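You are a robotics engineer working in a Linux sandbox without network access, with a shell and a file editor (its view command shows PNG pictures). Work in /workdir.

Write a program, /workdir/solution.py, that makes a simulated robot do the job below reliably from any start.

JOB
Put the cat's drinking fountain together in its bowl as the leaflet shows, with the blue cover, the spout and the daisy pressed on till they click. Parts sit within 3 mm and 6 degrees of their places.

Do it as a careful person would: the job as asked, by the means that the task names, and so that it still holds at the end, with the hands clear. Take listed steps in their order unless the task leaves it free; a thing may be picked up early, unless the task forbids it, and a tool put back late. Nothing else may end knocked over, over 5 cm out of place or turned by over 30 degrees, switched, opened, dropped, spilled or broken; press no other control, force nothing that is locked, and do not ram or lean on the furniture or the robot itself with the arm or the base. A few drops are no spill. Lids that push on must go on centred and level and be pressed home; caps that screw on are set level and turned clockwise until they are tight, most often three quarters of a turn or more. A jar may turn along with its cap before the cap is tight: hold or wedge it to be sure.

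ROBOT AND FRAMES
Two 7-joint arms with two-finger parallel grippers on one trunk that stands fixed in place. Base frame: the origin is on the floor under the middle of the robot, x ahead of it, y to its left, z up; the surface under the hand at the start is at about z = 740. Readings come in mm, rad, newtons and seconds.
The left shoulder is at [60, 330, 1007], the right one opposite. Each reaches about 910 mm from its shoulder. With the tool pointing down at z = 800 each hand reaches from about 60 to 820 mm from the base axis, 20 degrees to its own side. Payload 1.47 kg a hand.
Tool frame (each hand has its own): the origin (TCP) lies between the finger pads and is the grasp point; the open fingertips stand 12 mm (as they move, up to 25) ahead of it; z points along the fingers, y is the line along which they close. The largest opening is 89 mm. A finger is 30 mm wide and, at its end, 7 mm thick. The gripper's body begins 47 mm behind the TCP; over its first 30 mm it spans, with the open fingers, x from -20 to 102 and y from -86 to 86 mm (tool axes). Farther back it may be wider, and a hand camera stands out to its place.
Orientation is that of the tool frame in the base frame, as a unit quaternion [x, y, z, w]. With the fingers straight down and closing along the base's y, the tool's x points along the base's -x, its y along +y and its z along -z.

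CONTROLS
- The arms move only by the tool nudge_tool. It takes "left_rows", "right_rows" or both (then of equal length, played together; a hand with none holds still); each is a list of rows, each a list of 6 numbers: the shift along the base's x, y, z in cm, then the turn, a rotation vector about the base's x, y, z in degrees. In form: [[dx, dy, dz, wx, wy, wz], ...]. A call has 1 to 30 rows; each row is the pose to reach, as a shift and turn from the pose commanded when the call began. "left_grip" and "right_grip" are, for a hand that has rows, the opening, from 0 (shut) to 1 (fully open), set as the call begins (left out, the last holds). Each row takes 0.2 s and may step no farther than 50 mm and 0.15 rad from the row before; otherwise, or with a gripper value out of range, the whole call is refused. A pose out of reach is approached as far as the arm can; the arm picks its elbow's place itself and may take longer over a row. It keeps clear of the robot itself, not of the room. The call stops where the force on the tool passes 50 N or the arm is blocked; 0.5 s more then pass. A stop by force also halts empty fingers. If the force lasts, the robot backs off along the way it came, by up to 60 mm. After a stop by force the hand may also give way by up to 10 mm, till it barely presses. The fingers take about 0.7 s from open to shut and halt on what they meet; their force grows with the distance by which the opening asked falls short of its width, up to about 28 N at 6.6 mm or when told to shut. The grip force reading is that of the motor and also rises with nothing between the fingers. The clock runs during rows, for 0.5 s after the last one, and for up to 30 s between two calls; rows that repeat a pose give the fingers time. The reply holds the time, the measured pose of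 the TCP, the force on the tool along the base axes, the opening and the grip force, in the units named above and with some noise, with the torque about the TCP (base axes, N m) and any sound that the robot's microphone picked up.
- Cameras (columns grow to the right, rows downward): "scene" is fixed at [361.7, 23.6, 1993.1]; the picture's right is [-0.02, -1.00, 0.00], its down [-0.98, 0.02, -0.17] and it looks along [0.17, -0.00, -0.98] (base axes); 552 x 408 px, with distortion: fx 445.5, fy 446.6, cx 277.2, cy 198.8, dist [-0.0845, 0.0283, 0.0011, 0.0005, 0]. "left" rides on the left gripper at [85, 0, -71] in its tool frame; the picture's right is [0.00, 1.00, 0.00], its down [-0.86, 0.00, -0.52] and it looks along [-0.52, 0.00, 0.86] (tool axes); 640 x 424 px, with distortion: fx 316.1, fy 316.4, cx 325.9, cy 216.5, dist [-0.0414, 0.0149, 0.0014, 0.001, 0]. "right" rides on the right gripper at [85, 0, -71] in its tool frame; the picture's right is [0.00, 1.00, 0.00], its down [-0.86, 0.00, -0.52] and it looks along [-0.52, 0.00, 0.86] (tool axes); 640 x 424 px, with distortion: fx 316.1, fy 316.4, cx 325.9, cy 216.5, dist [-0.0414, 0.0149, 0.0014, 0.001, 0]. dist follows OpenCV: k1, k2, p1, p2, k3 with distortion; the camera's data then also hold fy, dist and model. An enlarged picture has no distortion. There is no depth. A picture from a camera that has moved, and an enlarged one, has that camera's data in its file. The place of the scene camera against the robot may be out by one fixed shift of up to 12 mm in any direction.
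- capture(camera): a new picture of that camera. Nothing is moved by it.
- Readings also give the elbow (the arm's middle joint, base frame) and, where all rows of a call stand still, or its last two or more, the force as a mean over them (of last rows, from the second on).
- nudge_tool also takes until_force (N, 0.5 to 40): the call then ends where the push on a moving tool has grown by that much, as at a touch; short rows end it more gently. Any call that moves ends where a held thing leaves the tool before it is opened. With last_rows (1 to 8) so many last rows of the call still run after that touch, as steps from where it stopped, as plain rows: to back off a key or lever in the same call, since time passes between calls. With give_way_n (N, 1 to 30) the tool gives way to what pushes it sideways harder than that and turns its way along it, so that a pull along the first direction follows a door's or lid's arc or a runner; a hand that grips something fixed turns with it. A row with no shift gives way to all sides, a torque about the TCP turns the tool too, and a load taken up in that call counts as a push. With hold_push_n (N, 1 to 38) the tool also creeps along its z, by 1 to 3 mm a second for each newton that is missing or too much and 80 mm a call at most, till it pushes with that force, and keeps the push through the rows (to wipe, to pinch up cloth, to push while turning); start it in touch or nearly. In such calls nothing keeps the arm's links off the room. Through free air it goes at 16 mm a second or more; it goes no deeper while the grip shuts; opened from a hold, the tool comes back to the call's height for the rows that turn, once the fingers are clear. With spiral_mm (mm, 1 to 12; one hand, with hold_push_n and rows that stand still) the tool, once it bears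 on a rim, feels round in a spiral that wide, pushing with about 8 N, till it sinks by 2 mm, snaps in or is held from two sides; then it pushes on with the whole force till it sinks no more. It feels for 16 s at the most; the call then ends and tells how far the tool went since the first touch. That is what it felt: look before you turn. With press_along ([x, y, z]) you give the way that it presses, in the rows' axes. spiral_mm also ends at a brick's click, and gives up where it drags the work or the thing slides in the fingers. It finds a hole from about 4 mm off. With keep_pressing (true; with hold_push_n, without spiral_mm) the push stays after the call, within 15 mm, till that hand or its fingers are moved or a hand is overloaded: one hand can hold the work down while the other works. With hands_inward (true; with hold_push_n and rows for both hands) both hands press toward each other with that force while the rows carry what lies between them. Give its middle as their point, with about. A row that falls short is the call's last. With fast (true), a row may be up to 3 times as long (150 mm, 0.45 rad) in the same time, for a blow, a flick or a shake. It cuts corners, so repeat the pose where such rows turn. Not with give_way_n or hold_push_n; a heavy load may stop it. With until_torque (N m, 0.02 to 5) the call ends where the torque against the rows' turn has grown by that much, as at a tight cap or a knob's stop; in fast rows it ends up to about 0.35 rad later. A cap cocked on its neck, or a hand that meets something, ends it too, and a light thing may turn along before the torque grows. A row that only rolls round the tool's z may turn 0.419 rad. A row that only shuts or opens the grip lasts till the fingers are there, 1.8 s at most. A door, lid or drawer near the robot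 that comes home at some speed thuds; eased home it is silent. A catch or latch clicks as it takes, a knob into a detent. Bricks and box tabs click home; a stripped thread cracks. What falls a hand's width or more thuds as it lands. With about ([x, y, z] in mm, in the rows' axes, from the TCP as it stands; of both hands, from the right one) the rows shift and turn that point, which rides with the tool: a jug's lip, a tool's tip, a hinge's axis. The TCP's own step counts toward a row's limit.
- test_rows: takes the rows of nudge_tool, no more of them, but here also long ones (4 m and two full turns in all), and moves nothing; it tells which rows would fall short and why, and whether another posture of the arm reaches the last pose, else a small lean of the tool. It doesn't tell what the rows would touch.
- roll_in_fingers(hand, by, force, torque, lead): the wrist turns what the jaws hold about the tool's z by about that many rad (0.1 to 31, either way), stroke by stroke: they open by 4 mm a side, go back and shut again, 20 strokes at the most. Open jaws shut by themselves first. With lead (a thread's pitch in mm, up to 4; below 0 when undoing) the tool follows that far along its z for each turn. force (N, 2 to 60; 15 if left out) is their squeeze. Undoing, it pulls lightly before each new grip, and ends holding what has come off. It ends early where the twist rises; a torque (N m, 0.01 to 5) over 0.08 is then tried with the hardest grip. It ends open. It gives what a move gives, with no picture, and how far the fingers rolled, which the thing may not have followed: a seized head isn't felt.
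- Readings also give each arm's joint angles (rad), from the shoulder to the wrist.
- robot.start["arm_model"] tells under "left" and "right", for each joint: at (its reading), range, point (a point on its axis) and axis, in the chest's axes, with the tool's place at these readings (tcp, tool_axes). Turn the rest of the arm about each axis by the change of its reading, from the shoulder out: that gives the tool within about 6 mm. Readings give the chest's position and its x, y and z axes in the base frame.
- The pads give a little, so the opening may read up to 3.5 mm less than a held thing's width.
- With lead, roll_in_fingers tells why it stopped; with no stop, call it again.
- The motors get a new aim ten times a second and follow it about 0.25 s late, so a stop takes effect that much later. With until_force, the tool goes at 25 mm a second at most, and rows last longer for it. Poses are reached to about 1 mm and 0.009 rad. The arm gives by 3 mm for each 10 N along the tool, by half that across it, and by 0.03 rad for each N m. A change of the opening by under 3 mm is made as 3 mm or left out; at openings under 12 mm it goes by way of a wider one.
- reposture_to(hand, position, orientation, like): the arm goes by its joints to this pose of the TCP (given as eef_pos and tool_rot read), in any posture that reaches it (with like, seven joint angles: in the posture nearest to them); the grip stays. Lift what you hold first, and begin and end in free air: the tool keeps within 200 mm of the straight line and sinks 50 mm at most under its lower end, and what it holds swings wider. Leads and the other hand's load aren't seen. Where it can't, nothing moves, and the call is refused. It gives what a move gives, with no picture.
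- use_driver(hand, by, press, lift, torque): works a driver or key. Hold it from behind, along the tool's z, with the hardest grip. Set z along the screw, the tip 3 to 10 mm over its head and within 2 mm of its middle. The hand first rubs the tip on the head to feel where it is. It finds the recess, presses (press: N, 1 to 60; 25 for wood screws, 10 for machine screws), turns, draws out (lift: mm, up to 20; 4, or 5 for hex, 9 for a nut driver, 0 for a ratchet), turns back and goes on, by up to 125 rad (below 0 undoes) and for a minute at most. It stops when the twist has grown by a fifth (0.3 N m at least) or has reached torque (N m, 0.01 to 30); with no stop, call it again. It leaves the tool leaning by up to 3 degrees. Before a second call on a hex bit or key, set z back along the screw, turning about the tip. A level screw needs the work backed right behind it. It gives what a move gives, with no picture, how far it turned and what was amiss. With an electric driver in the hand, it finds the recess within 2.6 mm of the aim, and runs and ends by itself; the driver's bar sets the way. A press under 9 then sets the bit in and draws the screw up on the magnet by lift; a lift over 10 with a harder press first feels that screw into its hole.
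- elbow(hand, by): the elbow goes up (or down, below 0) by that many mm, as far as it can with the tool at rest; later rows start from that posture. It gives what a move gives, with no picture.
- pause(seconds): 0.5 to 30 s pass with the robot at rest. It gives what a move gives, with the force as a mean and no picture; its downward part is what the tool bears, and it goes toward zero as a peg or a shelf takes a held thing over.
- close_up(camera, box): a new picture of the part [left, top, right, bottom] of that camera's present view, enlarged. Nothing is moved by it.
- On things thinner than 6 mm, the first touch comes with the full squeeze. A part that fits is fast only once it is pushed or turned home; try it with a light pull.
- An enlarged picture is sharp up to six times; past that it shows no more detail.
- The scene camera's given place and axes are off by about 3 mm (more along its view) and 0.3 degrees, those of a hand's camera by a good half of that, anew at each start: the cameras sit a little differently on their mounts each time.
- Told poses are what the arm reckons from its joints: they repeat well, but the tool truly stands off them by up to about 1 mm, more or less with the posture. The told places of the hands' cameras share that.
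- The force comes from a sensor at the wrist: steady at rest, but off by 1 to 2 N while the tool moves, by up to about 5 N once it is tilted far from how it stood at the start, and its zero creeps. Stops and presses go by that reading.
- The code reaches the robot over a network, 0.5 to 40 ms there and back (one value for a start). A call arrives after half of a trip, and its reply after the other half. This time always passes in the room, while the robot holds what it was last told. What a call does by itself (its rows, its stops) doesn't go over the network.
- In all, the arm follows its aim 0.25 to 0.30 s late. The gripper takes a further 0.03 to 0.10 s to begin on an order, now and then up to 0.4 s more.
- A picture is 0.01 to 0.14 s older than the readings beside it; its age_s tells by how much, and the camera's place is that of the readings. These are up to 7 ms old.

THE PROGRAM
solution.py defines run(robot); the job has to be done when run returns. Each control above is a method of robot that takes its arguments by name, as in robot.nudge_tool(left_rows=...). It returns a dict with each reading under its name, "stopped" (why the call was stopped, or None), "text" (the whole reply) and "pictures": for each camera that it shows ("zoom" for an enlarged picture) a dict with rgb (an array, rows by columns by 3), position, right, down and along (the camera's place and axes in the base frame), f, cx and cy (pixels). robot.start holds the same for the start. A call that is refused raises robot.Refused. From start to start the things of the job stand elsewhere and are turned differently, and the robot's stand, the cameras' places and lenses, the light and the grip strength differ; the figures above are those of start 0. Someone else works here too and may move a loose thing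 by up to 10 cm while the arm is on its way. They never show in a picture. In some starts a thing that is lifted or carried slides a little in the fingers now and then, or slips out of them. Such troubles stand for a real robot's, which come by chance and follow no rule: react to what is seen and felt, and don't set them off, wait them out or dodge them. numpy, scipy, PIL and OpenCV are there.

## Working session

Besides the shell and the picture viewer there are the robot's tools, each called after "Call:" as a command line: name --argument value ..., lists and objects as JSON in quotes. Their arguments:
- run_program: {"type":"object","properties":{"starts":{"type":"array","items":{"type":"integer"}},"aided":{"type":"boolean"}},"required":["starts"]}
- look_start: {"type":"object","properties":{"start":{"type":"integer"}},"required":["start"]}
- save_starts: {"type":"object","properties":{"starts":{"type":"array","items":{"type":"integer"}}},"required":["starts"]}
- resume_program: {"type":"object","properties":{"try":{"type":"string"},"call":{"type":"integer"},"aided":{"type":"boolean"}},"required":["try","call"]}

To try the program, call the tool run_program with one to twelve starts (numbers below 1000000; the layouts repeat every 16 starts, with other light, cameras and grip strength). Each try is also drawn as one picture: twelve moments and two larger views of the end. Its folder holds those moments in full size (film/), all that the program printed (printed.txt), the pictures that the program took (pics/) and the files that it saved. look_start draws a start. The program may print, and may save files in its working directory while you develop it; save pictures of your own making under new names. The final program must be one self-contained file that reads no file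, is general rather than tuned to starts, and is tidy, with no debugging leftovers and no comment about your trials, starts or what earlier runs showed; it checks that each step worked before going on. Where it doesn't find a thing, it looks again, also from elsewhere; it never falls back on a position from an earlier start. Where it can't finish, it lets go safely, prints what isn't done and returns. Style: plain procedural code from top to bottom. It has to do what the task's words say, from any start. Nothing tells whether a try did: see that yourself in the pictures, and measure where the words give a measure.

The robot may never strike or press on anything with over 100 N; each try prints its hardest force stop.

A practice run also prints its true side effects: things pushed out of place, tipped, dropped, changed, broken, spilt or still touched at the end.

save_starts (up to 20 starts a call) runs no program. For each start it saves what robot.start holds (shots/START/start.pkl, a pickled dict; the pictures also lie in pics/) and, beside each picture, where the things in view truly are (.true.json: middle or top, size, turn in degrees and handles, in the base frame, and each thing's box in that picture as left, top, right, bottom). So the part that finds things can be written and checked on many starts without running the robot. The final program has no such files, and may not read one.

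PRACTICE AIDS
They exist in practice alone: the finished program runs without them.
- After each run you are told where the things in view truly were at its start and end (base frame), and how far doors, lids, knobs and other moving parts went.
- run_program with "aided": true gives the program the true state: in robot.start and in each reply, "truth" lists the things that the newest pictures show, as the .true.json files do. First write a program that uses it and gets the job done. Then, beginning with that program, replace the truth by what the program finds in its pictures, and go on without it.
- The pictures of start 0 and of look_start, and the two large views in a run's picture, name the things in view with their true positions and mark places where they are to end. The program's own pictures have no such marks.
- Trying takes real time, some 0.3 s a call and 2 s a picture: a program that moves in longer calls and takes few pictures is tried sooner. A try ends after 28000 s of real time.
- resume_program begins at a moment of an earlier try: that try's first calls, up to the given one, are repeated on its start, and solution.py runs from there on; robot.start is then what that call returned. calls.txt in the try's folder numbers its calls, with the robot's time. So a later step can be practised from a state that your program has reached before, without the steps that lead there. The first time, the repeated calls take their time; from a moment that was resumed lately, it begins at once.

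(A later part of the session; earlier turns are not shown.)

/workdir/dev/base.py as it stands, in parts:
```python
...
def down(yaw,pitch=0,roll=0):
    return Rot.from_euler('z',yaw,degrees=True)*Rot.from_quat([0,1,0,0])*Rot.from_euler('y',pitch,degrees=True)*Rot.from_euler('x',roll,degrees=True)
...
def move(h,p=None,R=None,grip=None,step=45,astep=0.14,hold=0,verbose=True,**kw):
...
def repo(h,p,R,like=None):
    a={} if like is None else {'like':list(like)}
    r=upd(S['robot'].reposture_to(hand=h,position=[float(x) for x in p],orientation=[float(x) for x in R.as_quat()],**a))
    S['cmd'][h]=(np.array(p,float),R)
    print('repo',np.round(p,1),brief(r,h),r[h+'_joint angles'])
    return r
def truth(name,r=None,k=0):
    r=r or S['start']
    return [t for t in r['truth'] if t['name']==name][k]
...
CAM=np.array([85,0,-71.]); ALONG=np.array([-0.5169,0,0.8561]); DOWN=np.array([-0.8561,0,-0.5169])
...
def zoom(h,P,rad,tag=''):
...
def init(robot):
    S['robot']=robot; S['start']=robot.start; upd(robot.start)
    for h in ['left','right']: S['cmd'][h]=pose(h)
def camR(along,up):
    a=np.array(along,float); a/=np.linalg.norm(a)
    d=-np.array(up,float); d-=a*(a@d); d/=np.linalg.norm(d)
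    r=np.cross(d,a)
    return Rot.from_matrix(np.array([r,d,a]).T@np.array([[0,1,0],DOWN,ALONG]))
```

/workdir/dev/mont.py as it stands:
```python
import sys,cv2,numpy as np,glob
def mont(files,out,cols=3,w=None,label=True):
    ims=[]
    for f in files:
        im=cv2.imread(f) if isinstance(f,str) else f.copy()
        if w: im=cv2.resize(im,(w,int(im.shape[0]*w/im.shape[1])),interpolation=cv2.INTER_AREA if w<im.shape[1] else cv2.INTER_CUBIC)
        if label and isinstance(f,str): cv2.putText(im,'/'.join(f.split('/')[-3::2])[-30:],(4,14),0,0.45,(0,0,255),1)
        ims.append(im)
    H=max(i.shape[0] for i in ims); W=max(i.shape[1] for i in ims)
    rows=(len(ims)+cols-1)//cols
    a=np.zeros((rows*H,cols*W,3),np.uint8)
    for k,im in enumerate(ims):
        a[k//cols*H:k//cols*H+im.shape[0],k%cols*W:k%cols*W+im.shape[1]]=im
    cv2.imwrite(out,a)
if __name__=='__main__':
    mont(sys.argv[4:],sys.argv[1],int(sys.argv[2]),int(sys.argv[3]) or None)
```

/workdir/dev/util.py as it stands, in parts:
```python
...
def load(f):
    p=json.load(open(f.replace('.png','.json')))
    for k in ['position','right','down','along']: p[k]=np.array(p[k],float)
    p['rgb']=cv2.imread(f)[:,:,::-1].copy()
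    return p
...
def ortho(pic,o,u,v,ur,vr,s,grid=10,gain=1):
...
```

View /workdir/pics/m1.png

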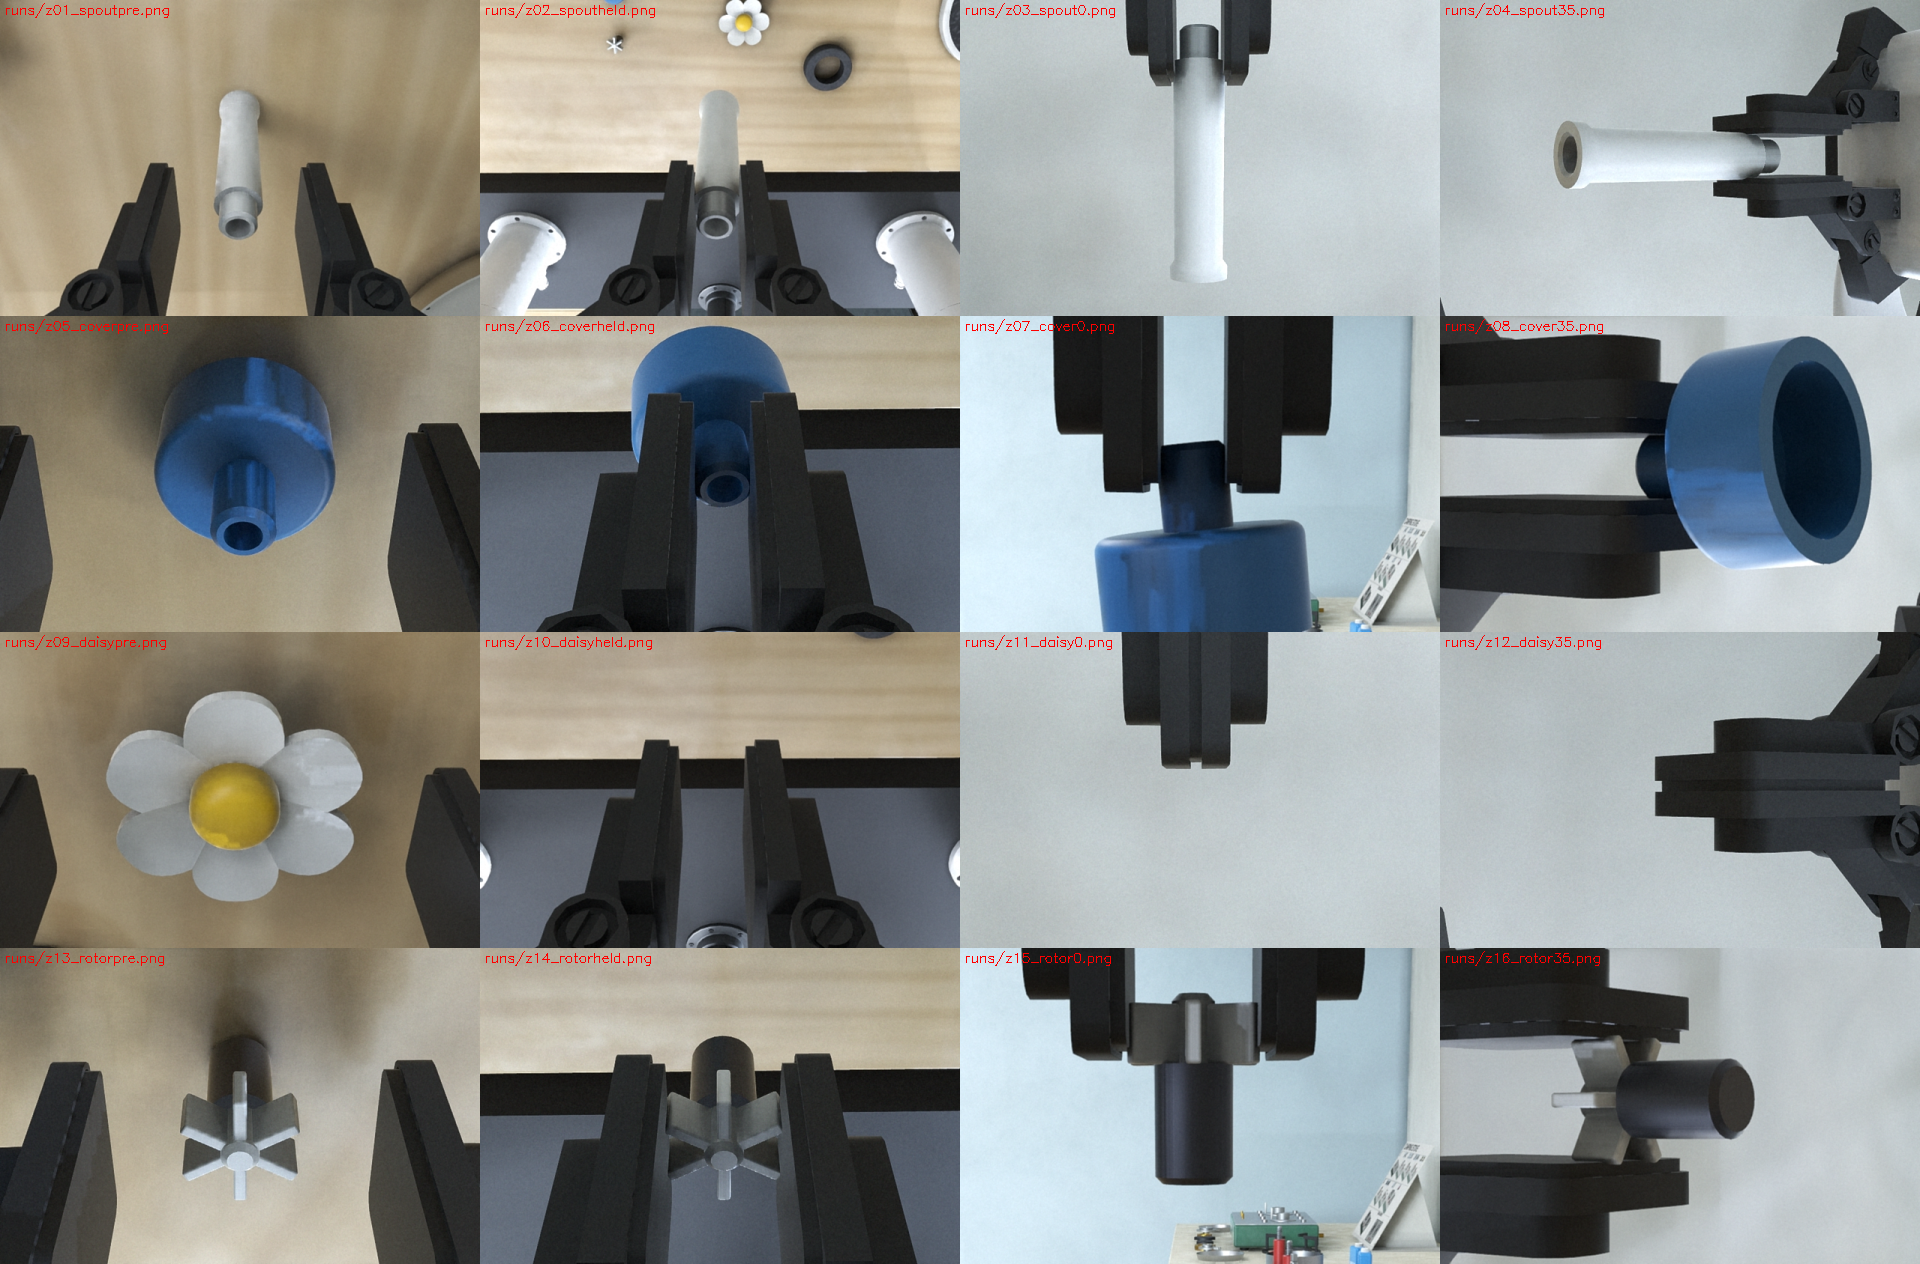

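```bash
cd /workdir; python3 - <<'EOF'
import sys; sys.path.insert(0,'dev')
from util import *
d='runs/005_start4/'
ims=[]
for f,h,ur,vr,s in [('z03_spout0','right',(-20,20),(5,95),10),('z15_rotor0','left',(-20,20),(12,50),20),('z07_cover0','left',(-20,20),(12,50),20)]:
    p=load(d+f+'.png')
    ims.append(ortho(p,p[h+'_eef_pos'],[1,0,0],[0,0,-1],ur,vr,s,grid=5,gain=1.6))
mont(ims,'pics/m1.png',3)
ims=[]
for f,h,z in [('z04_spout35','right',88),('z08_cover35','left',44.5),('z16_rotor35','left',43)]:
    p=load(d+f+'.png')
    ims.append(ortho(p,np.array(p[h+'_eef_pos'])-[0,0,z],[1,0,0],[0,1,0],(-20,20),(-20,20),15,grid=5,gain=1.6))
mont(ims,'pics/m2.png',3)
EOF
cat > dev/e4.py <<'EOF'
def run(robot):
    init(robot)
    c=lambda n,k=0: np.array(truth(n,k=k)['centre'])
    repo('left',[400,400,1000],down(120)); repo('right',[400,-400,1000],down(-120))
    def side(h,P,az,el,dist,rad,tag):
        e=np.radians(el); a=np.radians(az)
        v=np.array([np.cos(a)*np.cos(e),np.sin(a)*np.cos(e),-np.sin(e)]); e2=e+0.5
        R=camR([np.cos(a)*np.cos(e2),np.sin(a)*np.cos(e2),-np.sin(e2)],[0,0,1])
        p=P-v*dist-R.apply(CAM)
        print(tag,p,R.apply([0,0,1]))
        try:
            repo(h,p+[0,0,100],R); move(h,p,hold=2); zoom(h,P,rad,tag); move(h,p+[0,0,100])
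        except robot.Refused as ex: print('refused',ex)
    def side2(h,P,az,el,dist,rad,tag,tilt=45):
        # camera on the low side
        R=down(az,0); 
        R=Rot.from_rotvec(-np.radians(tilt)*np.array([-np.sin(np.radians(az)),np.cos(np.radians(az)),0]))*R
        e=np.radians(el); a=np.radians(az)
        v=np.array([np.cos(a)*np.cos(e),np.sin(a)*np.cos(e),-np.sin(e)])
        p=P-v*dist-R.apply(CAM)
        print(tag,p,R.apply([0,0,1]))
        try:
            repo(h,p+[0,0,100],R); move(h,p,hold=2); zoom(h,P,rad,tag); move(h,p+[0,0,100])
        except robot.Refused as ex: print('refused',ex)
    side2('right',c('plastic daisy'),25,17,200,28,'daisy',tilt=60)
    side2('right',c('drinking dish'),0,17,260,40,'dishhub',tilt=60)
    side2('right',c('drinking dish')+[0,90,0],-5,17,260,30,'dishrim',tilt=60)
    repo('right',[400,-400,1000],down(-120))
    side2('left',c('filter tray'),10,25,230,30,'trayhub',tilt=50)
    side2('left',c('filter tray')+[0,80,0],10,20,230,30,'trayrim',tilt=55)
    side2('left',c('cordless pump motor'),-10,20,230,32,'motor',tilt=55)
    side2('left',c('carbon filter'),-30,20,200,40,'filter',tilt=55)
    repo('left',[400,400,1000],down(120))
EOF
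cat dev/base.py dev/e4.py > solution.py
```

```text
(no output)
```

View /workdir/pics/m1.png

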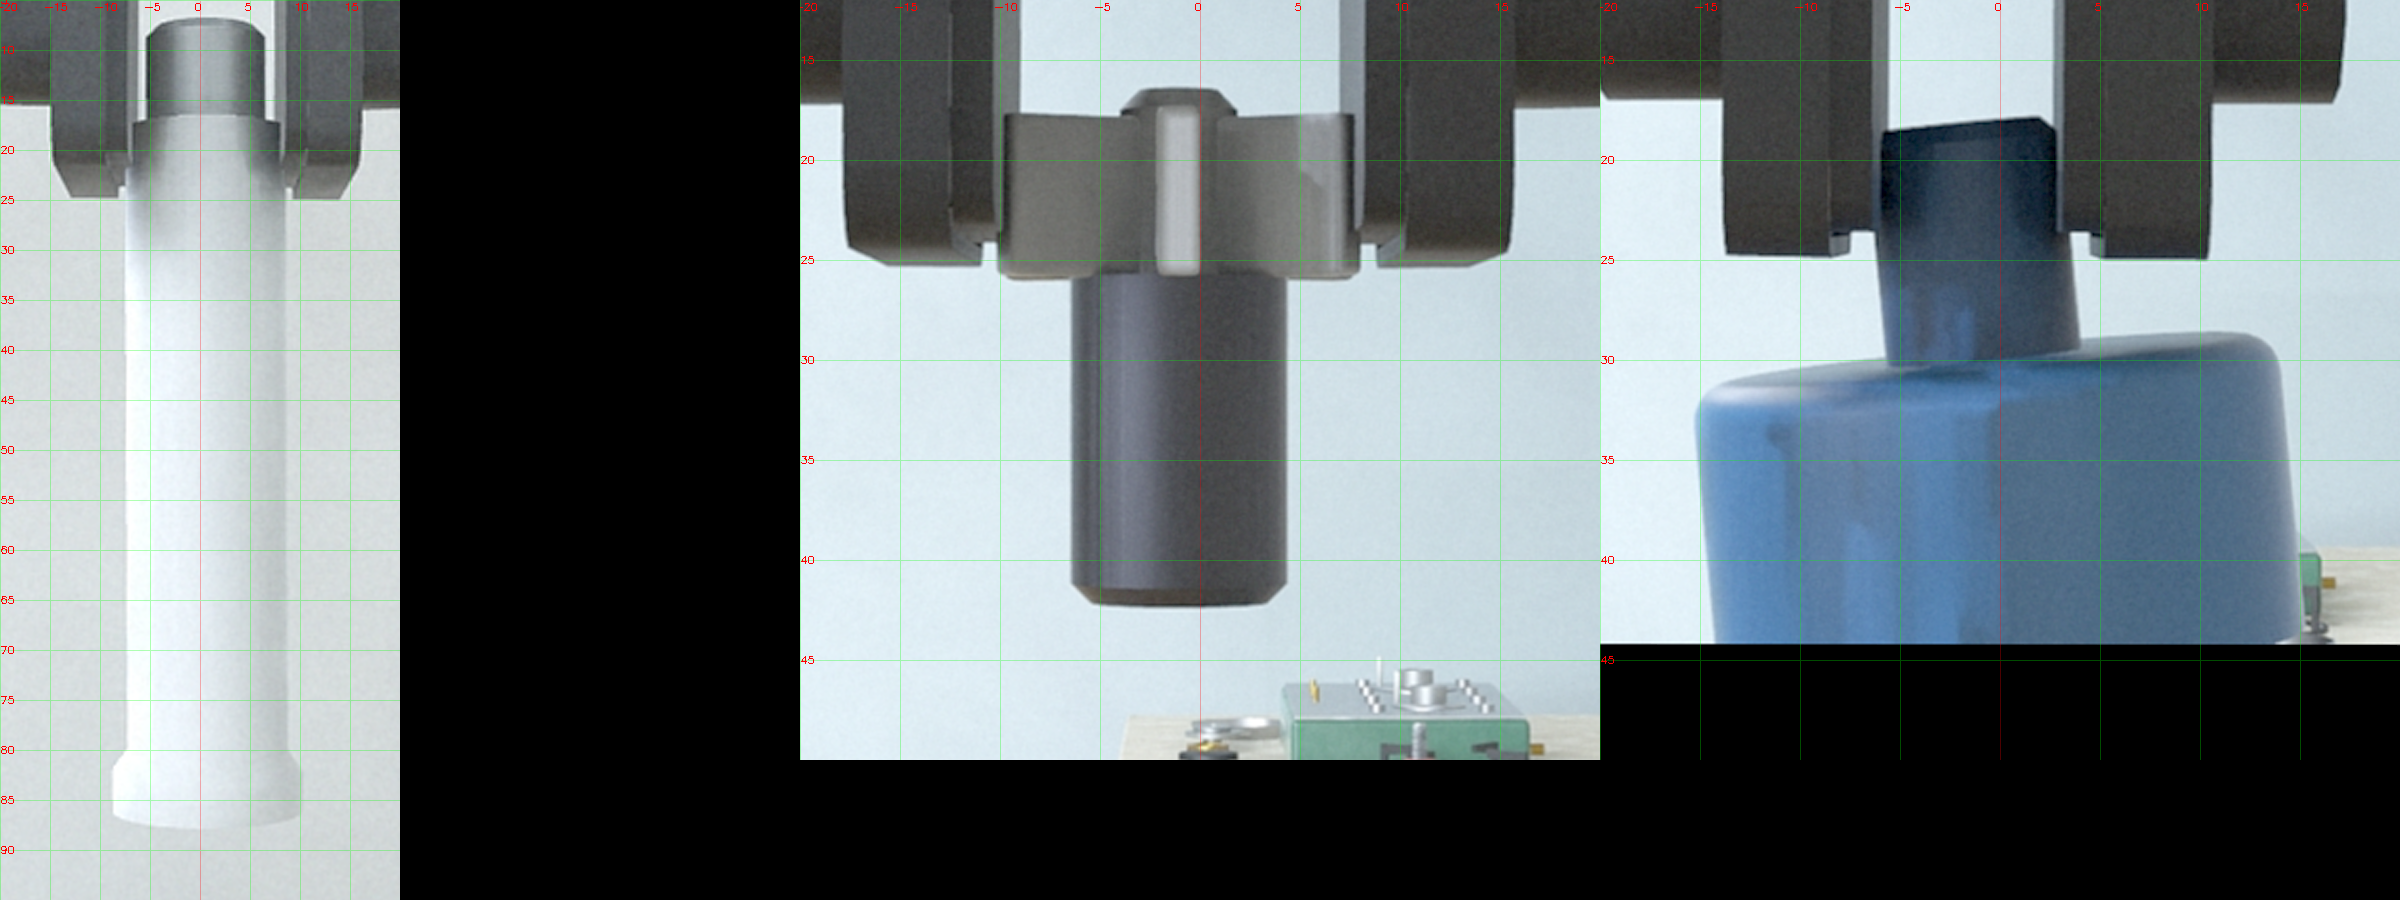

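View /workdir/pics/m2.png

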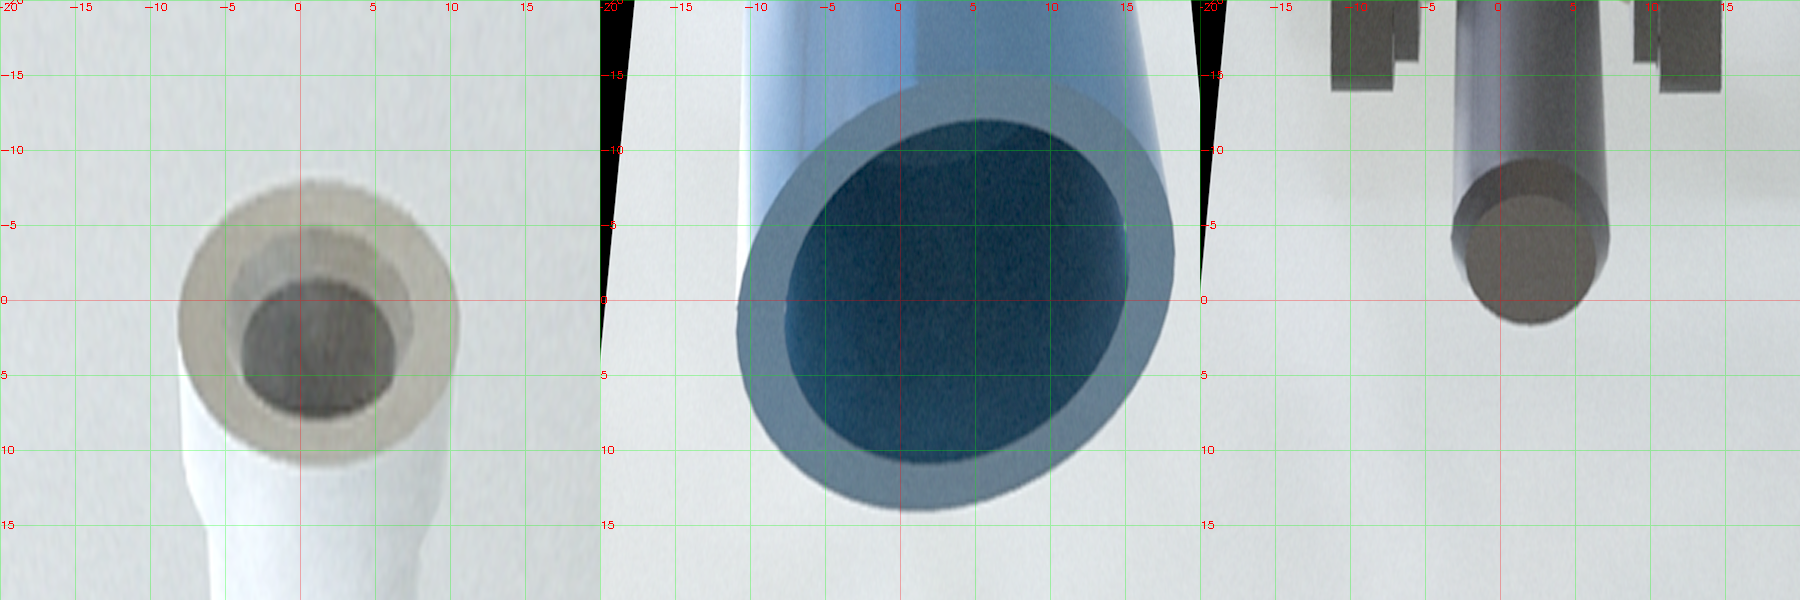

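Call:
run_program --starts '[4]' --aided true

```text
start 4: the program ran to its end; ended at 47 s after 32 calls; force stops 0; side effects: none; picture: runs/006_start4/film.png
truly, at the start (base frame, mm): cordless pump motor middle [734.0, 254.0, 756.0], turned 92.0 degrees; pump rotor middle [409.0, 125.0, 753.0], turned -124.0 degrees; foam ring middle [374.0, -136.0, 749.0], turned 86.0 degrees; filter tray middle [735.0, 455.0, 753.0], turned -118.0 degrees; carbon filter middle [520.0, 307.0, 752.0], turned 153.0 degrees; carbon filter middle [473.0, -307.0, 752.0], turned 60.0 degrees; drinking dish middle [769.0, -248.0, 748.0], turned 64.0 degrees; rotor cover middle [470.0, 121.0, 753.0], turned -130.0 degrees; riser spout middle [568.0, -74.0, 779.0], turned -117.0 degrees; plastic daisy middle [435.0, -28.0, 754.0], turned -57.0 degrees; fountain bowl middle [630.0, 100.0, 785.0], turned -90.0 degrees
truly, at the end (base frame, mm): cordless pump motor middle [734.0, 254.0, 756.0], turned 92.0 degrees; pump rotor middle [409.0, 125.0, 753.0], turned -124.0 degrees; foam ring middle [374.0, -136.0, 749.0], turned 86.0 degrees; filter tray middle [735.0, 455.0, 753.0], turned -118.0 degrees; carbon filter middle [520.0, 307.0, 752.0], turned 153.0 degrees; carbon filter middle [473.0, -307.0, 752.0], turned 60.0 degrees; drinking dish middle [769.0, -248.0, 748.0], turned 64.0 degrees; rotor cover middle [470.0, 121.0, 753.0], turned -130.0 degrees; riser spout middle [568.0, -74.0, 779.0], turned -117.0 degrees; plastic daisy middle [435.0, -28.0, 754.0], turned -57.0 degrees; fountain bowl middle [630.0, 100.0, 785.0], turned -90.0 degrees
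7.7 969.7] t=23.7 l p=[637.5, 437.7, 970.3] F=[-1.0, 0.3, 0.0] M=[0.02, -0.09, -0.07] gap=88.7 gf=0.1 stop=None [] [0.202, 0.136, -0.583, 2.26, -1.098, -0.223, -2.126]
move [637.1 437.7 869.7] err [-0.4  0.1 -0.2] [0.   0.22 0.27] t=25.2 l p=[636.7, 437.8, 869.5] F=[-0.8, 0.2, 0.1] M=[0.02, -0.07, -0.05] gap=88.7 gf=0.0 stop=None []
move [637.1 437.7 969.7] err [-0.1  0.1  0. ] [ 0.02 -0.09 -0.25] t=26.6 l p=[637.0, 437.8, 969.7] F=[-1.0, -0.2, -0.9] M=[0.06, -0.16, -0.02] gap=88.7 gf=0.1 stop=None []
trayrim [627.44371846 516.03492562 860.56862975] [ 0.80670728  0.14224426 -0.57357644]
repo [627.4 516.  960.6] t=27.8 l p=[627.4, 516.3, 960.6] F=[-0.9, 0.0, 0.2] M=[0.04, -0.07, -0.05] gap=88.7 gf=0.1 stop=None [] [0.037, 0.262, -0.62, 2.269, -0.956, -0.511, -2.353]
move [627.4 516.  860.6] err [-0.4  0.3  0.3] [-0.05 -0.14 -0.2 ] t=29.4 l p=[627.0, 516.3, 860.9] F=[-0.9, 0.1, -0.2] M=[0.03, -0.1, -0.04] gap=88.7 gf=0.0 stop=None []
move [627.4 516.  960.6] err [-0.4  0.2  0.1] [ 0.06 -0.13 -0.14] t=30.6 l p=[627.0, 516.2, 960.7] F=[-1.0, -0.4, -0.5] M=[0.08, -0.14, 0.0] gap=88.7 gf=0.0 stop=None []
motor [626.44371846 272.96507438 863.56862975] [ 0.80670728 -0.14224426 -0.57357644]
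repo [626.4 273.  963.6] t=32.7 l p=[626.9, 273.1, 963.7] F=[-0.8, 0.2, 0.0] M=[0.02, -0.08, -0.03] gap=88.7 gf=0.0 stop=None [] [0.543, 0.126, -0.599, 2.464, -0.534, -0.447, -2.721]
move [626.4 273.  863.6] err [-0.1  0.4 -0.3] [0.06 0.01 0.2 ] t=35.0 l p=[626.3, 273.4, 863.3] F=[-0.7, 0.1, 0.0] M=[0.04, -0.08, -0.04] gap=88.7 gf=0.0 stop=None []
move [626.4 273.  963.6] err [ 0.5  0.1 -0.3] [0.06 0.01 0.2 ] t=37.0 l p=[626.9, 273.1, 963.3] F=[-0.8, 0.2, 0.3] M=[0.03, -0.06, -0.05] gap=88.7 gf=0.1 stop=None []
filter [449.83052382 347.51236596 849.30802545] [ 0.70940648 -0.40957602 -0.57357644]
repo [449.8 347.5 949.3] t=39.0 l p=[449.8, 347.3, 948.8] F=[-0.5, 0.2, 0.3] M=[0.04, -0.04, -0.03] gap=88.7 gf=0.1 stop=None [] [-0.232, -0.056, -0.468, 2.686, -1.628, -0.859, -2.508]
move [449.8 347.5 849.3] err [ 0.1 -0.2  0.2] [-0.02  0.02 -0.06] t=41.3 l p=[449.9, 347.3, 849.5] F=[-0.5, 0.0, 0.1] M=[0.05, -0.07, -0.01] gap=88.7 gf=0.1 stop=None []
move [449.8 347.5 949.3] err [0.3 0.4 0.2] [-0.02  0.02 -0.06] t=42.5 l p=[450.1, 347.9, 949.5] F=[-0.7, 0.1, 0.2] M=[0.06, -0.07, 0.0] gap=88.7 gf=0.0 stop=None []
repo [ 400  400 1000] t=46.7 l p=[400.5, 399.9, 1000.3] F=[0.0, 0.0, 0.1] M=[0.0, 0.01, 0.0] gap=88.7 gf=0.1 stop=None [] [1.599, -1.531, -0.883, 2.234, -1.072, 2.068, -0.211]
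```

```bash
cd /workdir; python3 dev/mont.py pics/m1.png 3 0 runs/006_start4/z*.png
```

```text
(no output)
```

View /workdir/pics/m1.png

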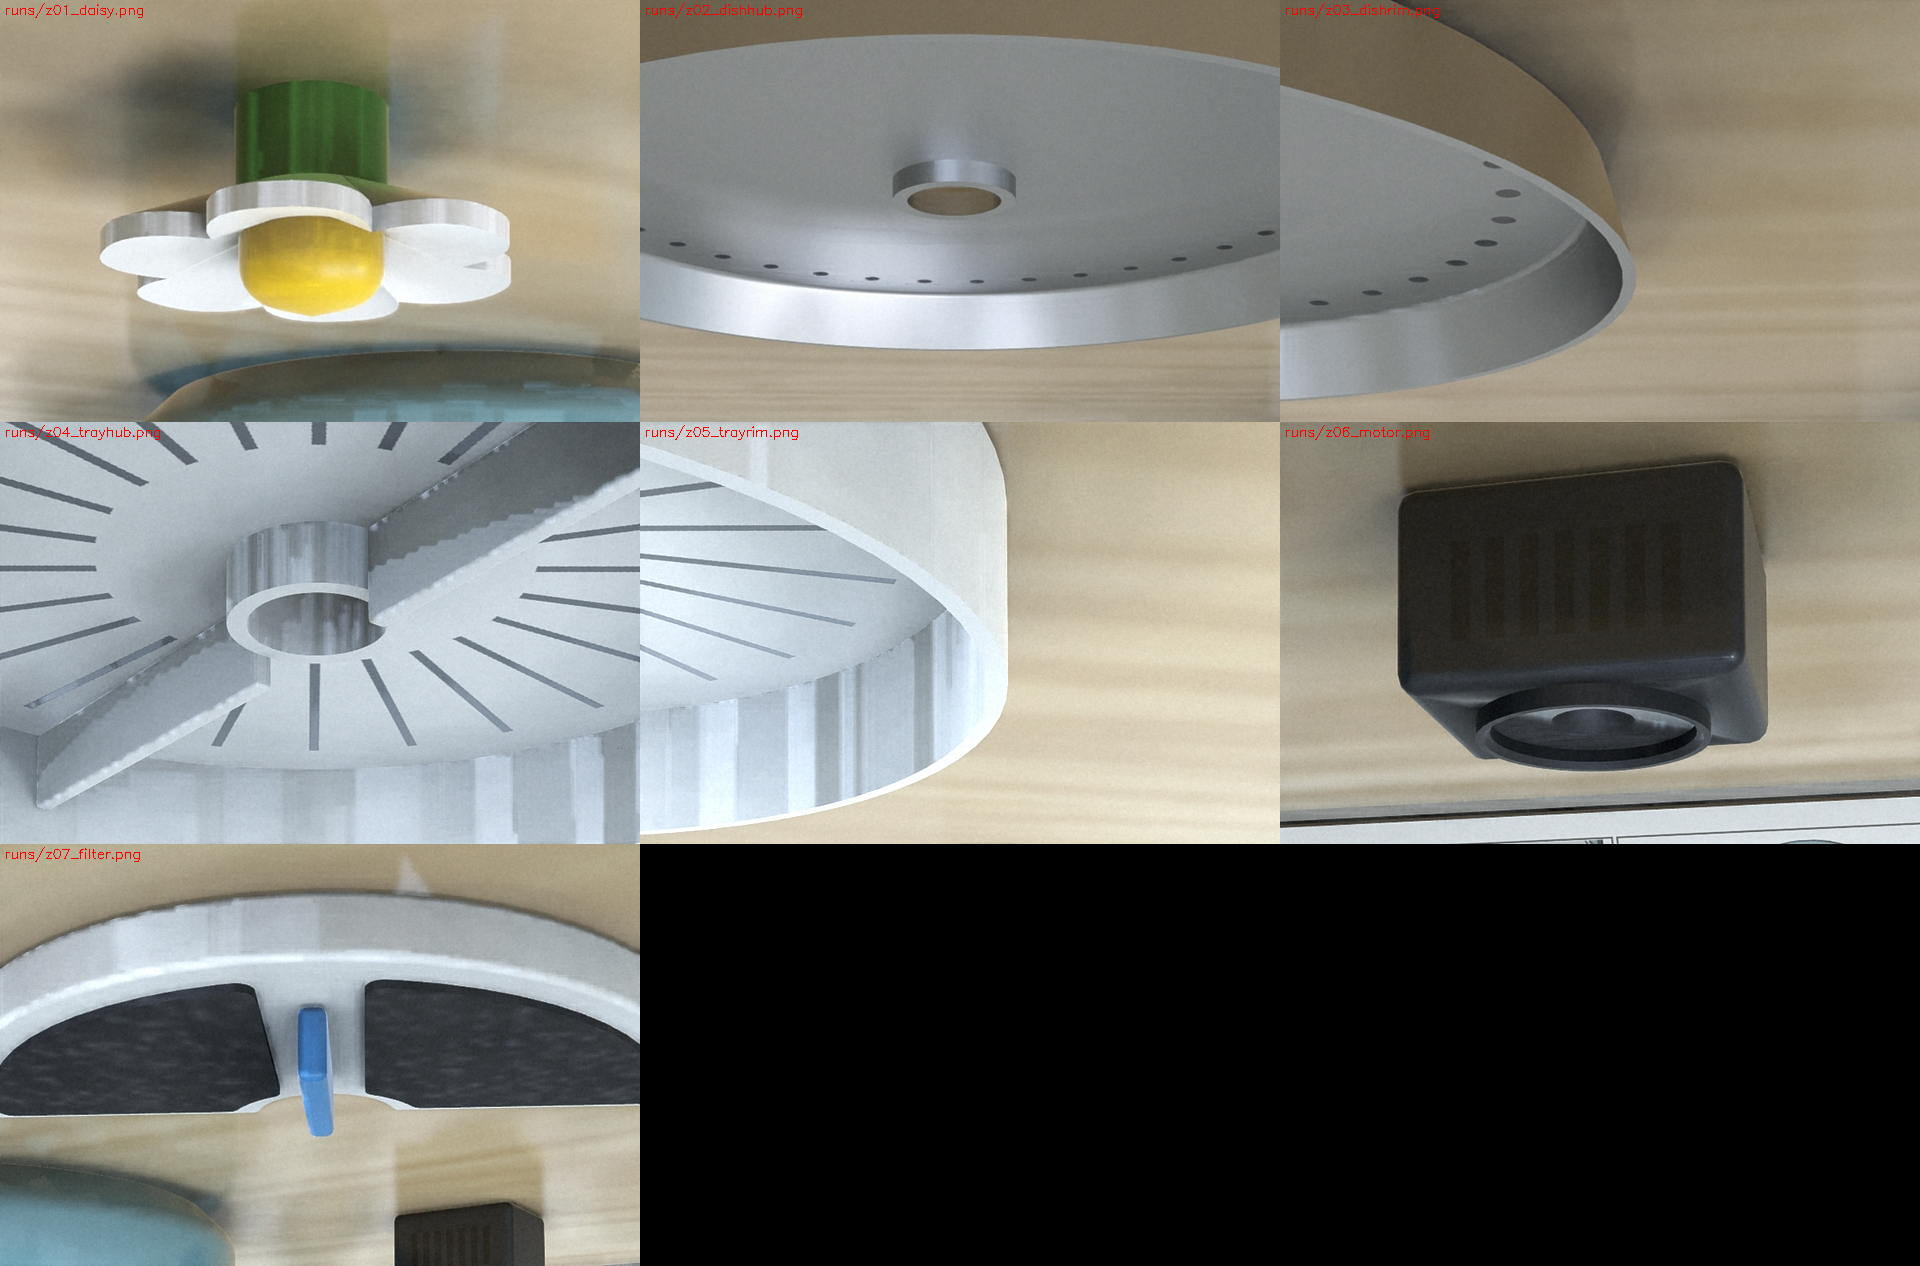

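```bash
cd /workdir; python3 - <<'EOF'
import sys; sys.path.insert(0,'dev')
from util import *
d='runs/006_start4/'
ims=[]
for f,c,ur,vr,s in [('z01_daisy',[435,-28,740],(-35,35),(-35,10),12),('z02_dishhub',[769,-248,740],(-30,30),(-30,10),14),('z03_dishrim',[769,-248,740],(50,110),(-30,10),14),('z04_trayhub',[735,455,740],(-30,30),(-35,10),14),('z05_trayrim',[735,455,740],(40,100),(-35,10),14),('z06_motor',[734,254,740],(-35,35),(-40,10),12)]:
    p=load(d+f+'.png')
    v=np.array(c)-p['position']; v[2]=0; v/=np.linalg.norm(v)
    u=np.array([-v[1],v[0],0])
    if 'rim' in f:
        # plane through the axis and the tangent point
        r=96 if 'dish' in f else 85.5
        D=np.linalg.norm((np.array(c)-p['position'])[:2]); a=np.arcsin(r/D)
        u=u*np.cos(a)-v*np.sin(a)
    ims.append(ortho(p,c,u,[0,0,-1],ur,vr,s,grid=5,gain=1.2))
mont(ims,'pics/m1.png',2)
d='runs/003_start0/pics/'
ims=[]
def top(f,c,z,yaw,ur,vr,s,g=5,gain=1):
    a=np.radians(yaw)
    ims.append(ortho(load(d+f+'_zoom.png'),[c[0],c[1],z],[np.cos(a),np.sin(a),0],[np.sin(a),-np.cos(a),0],ur,vr,s,grid=g,gain=gain))
top('005',[555,206],773,174,(-32,32),(-26,26),12,gain=2)
top('015',[462,99],758,0,(-32,32),(-32,32),10,gain=1.5)
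top('029',[575,386],750,163+90,(-90,90),(-50,50),4.4,10)
top('020',[768,250],766,12+90,(-95,95),(-90,90),3.6,10)
top('073',[630,0],750,-90,(-40,40),(-30,30),10)
top('063',[836,-29],761,122,(-32,32),(-32,32),10)
mont(ims,'pics/m2.png',2)
EOF
```

```text
(no output)
```

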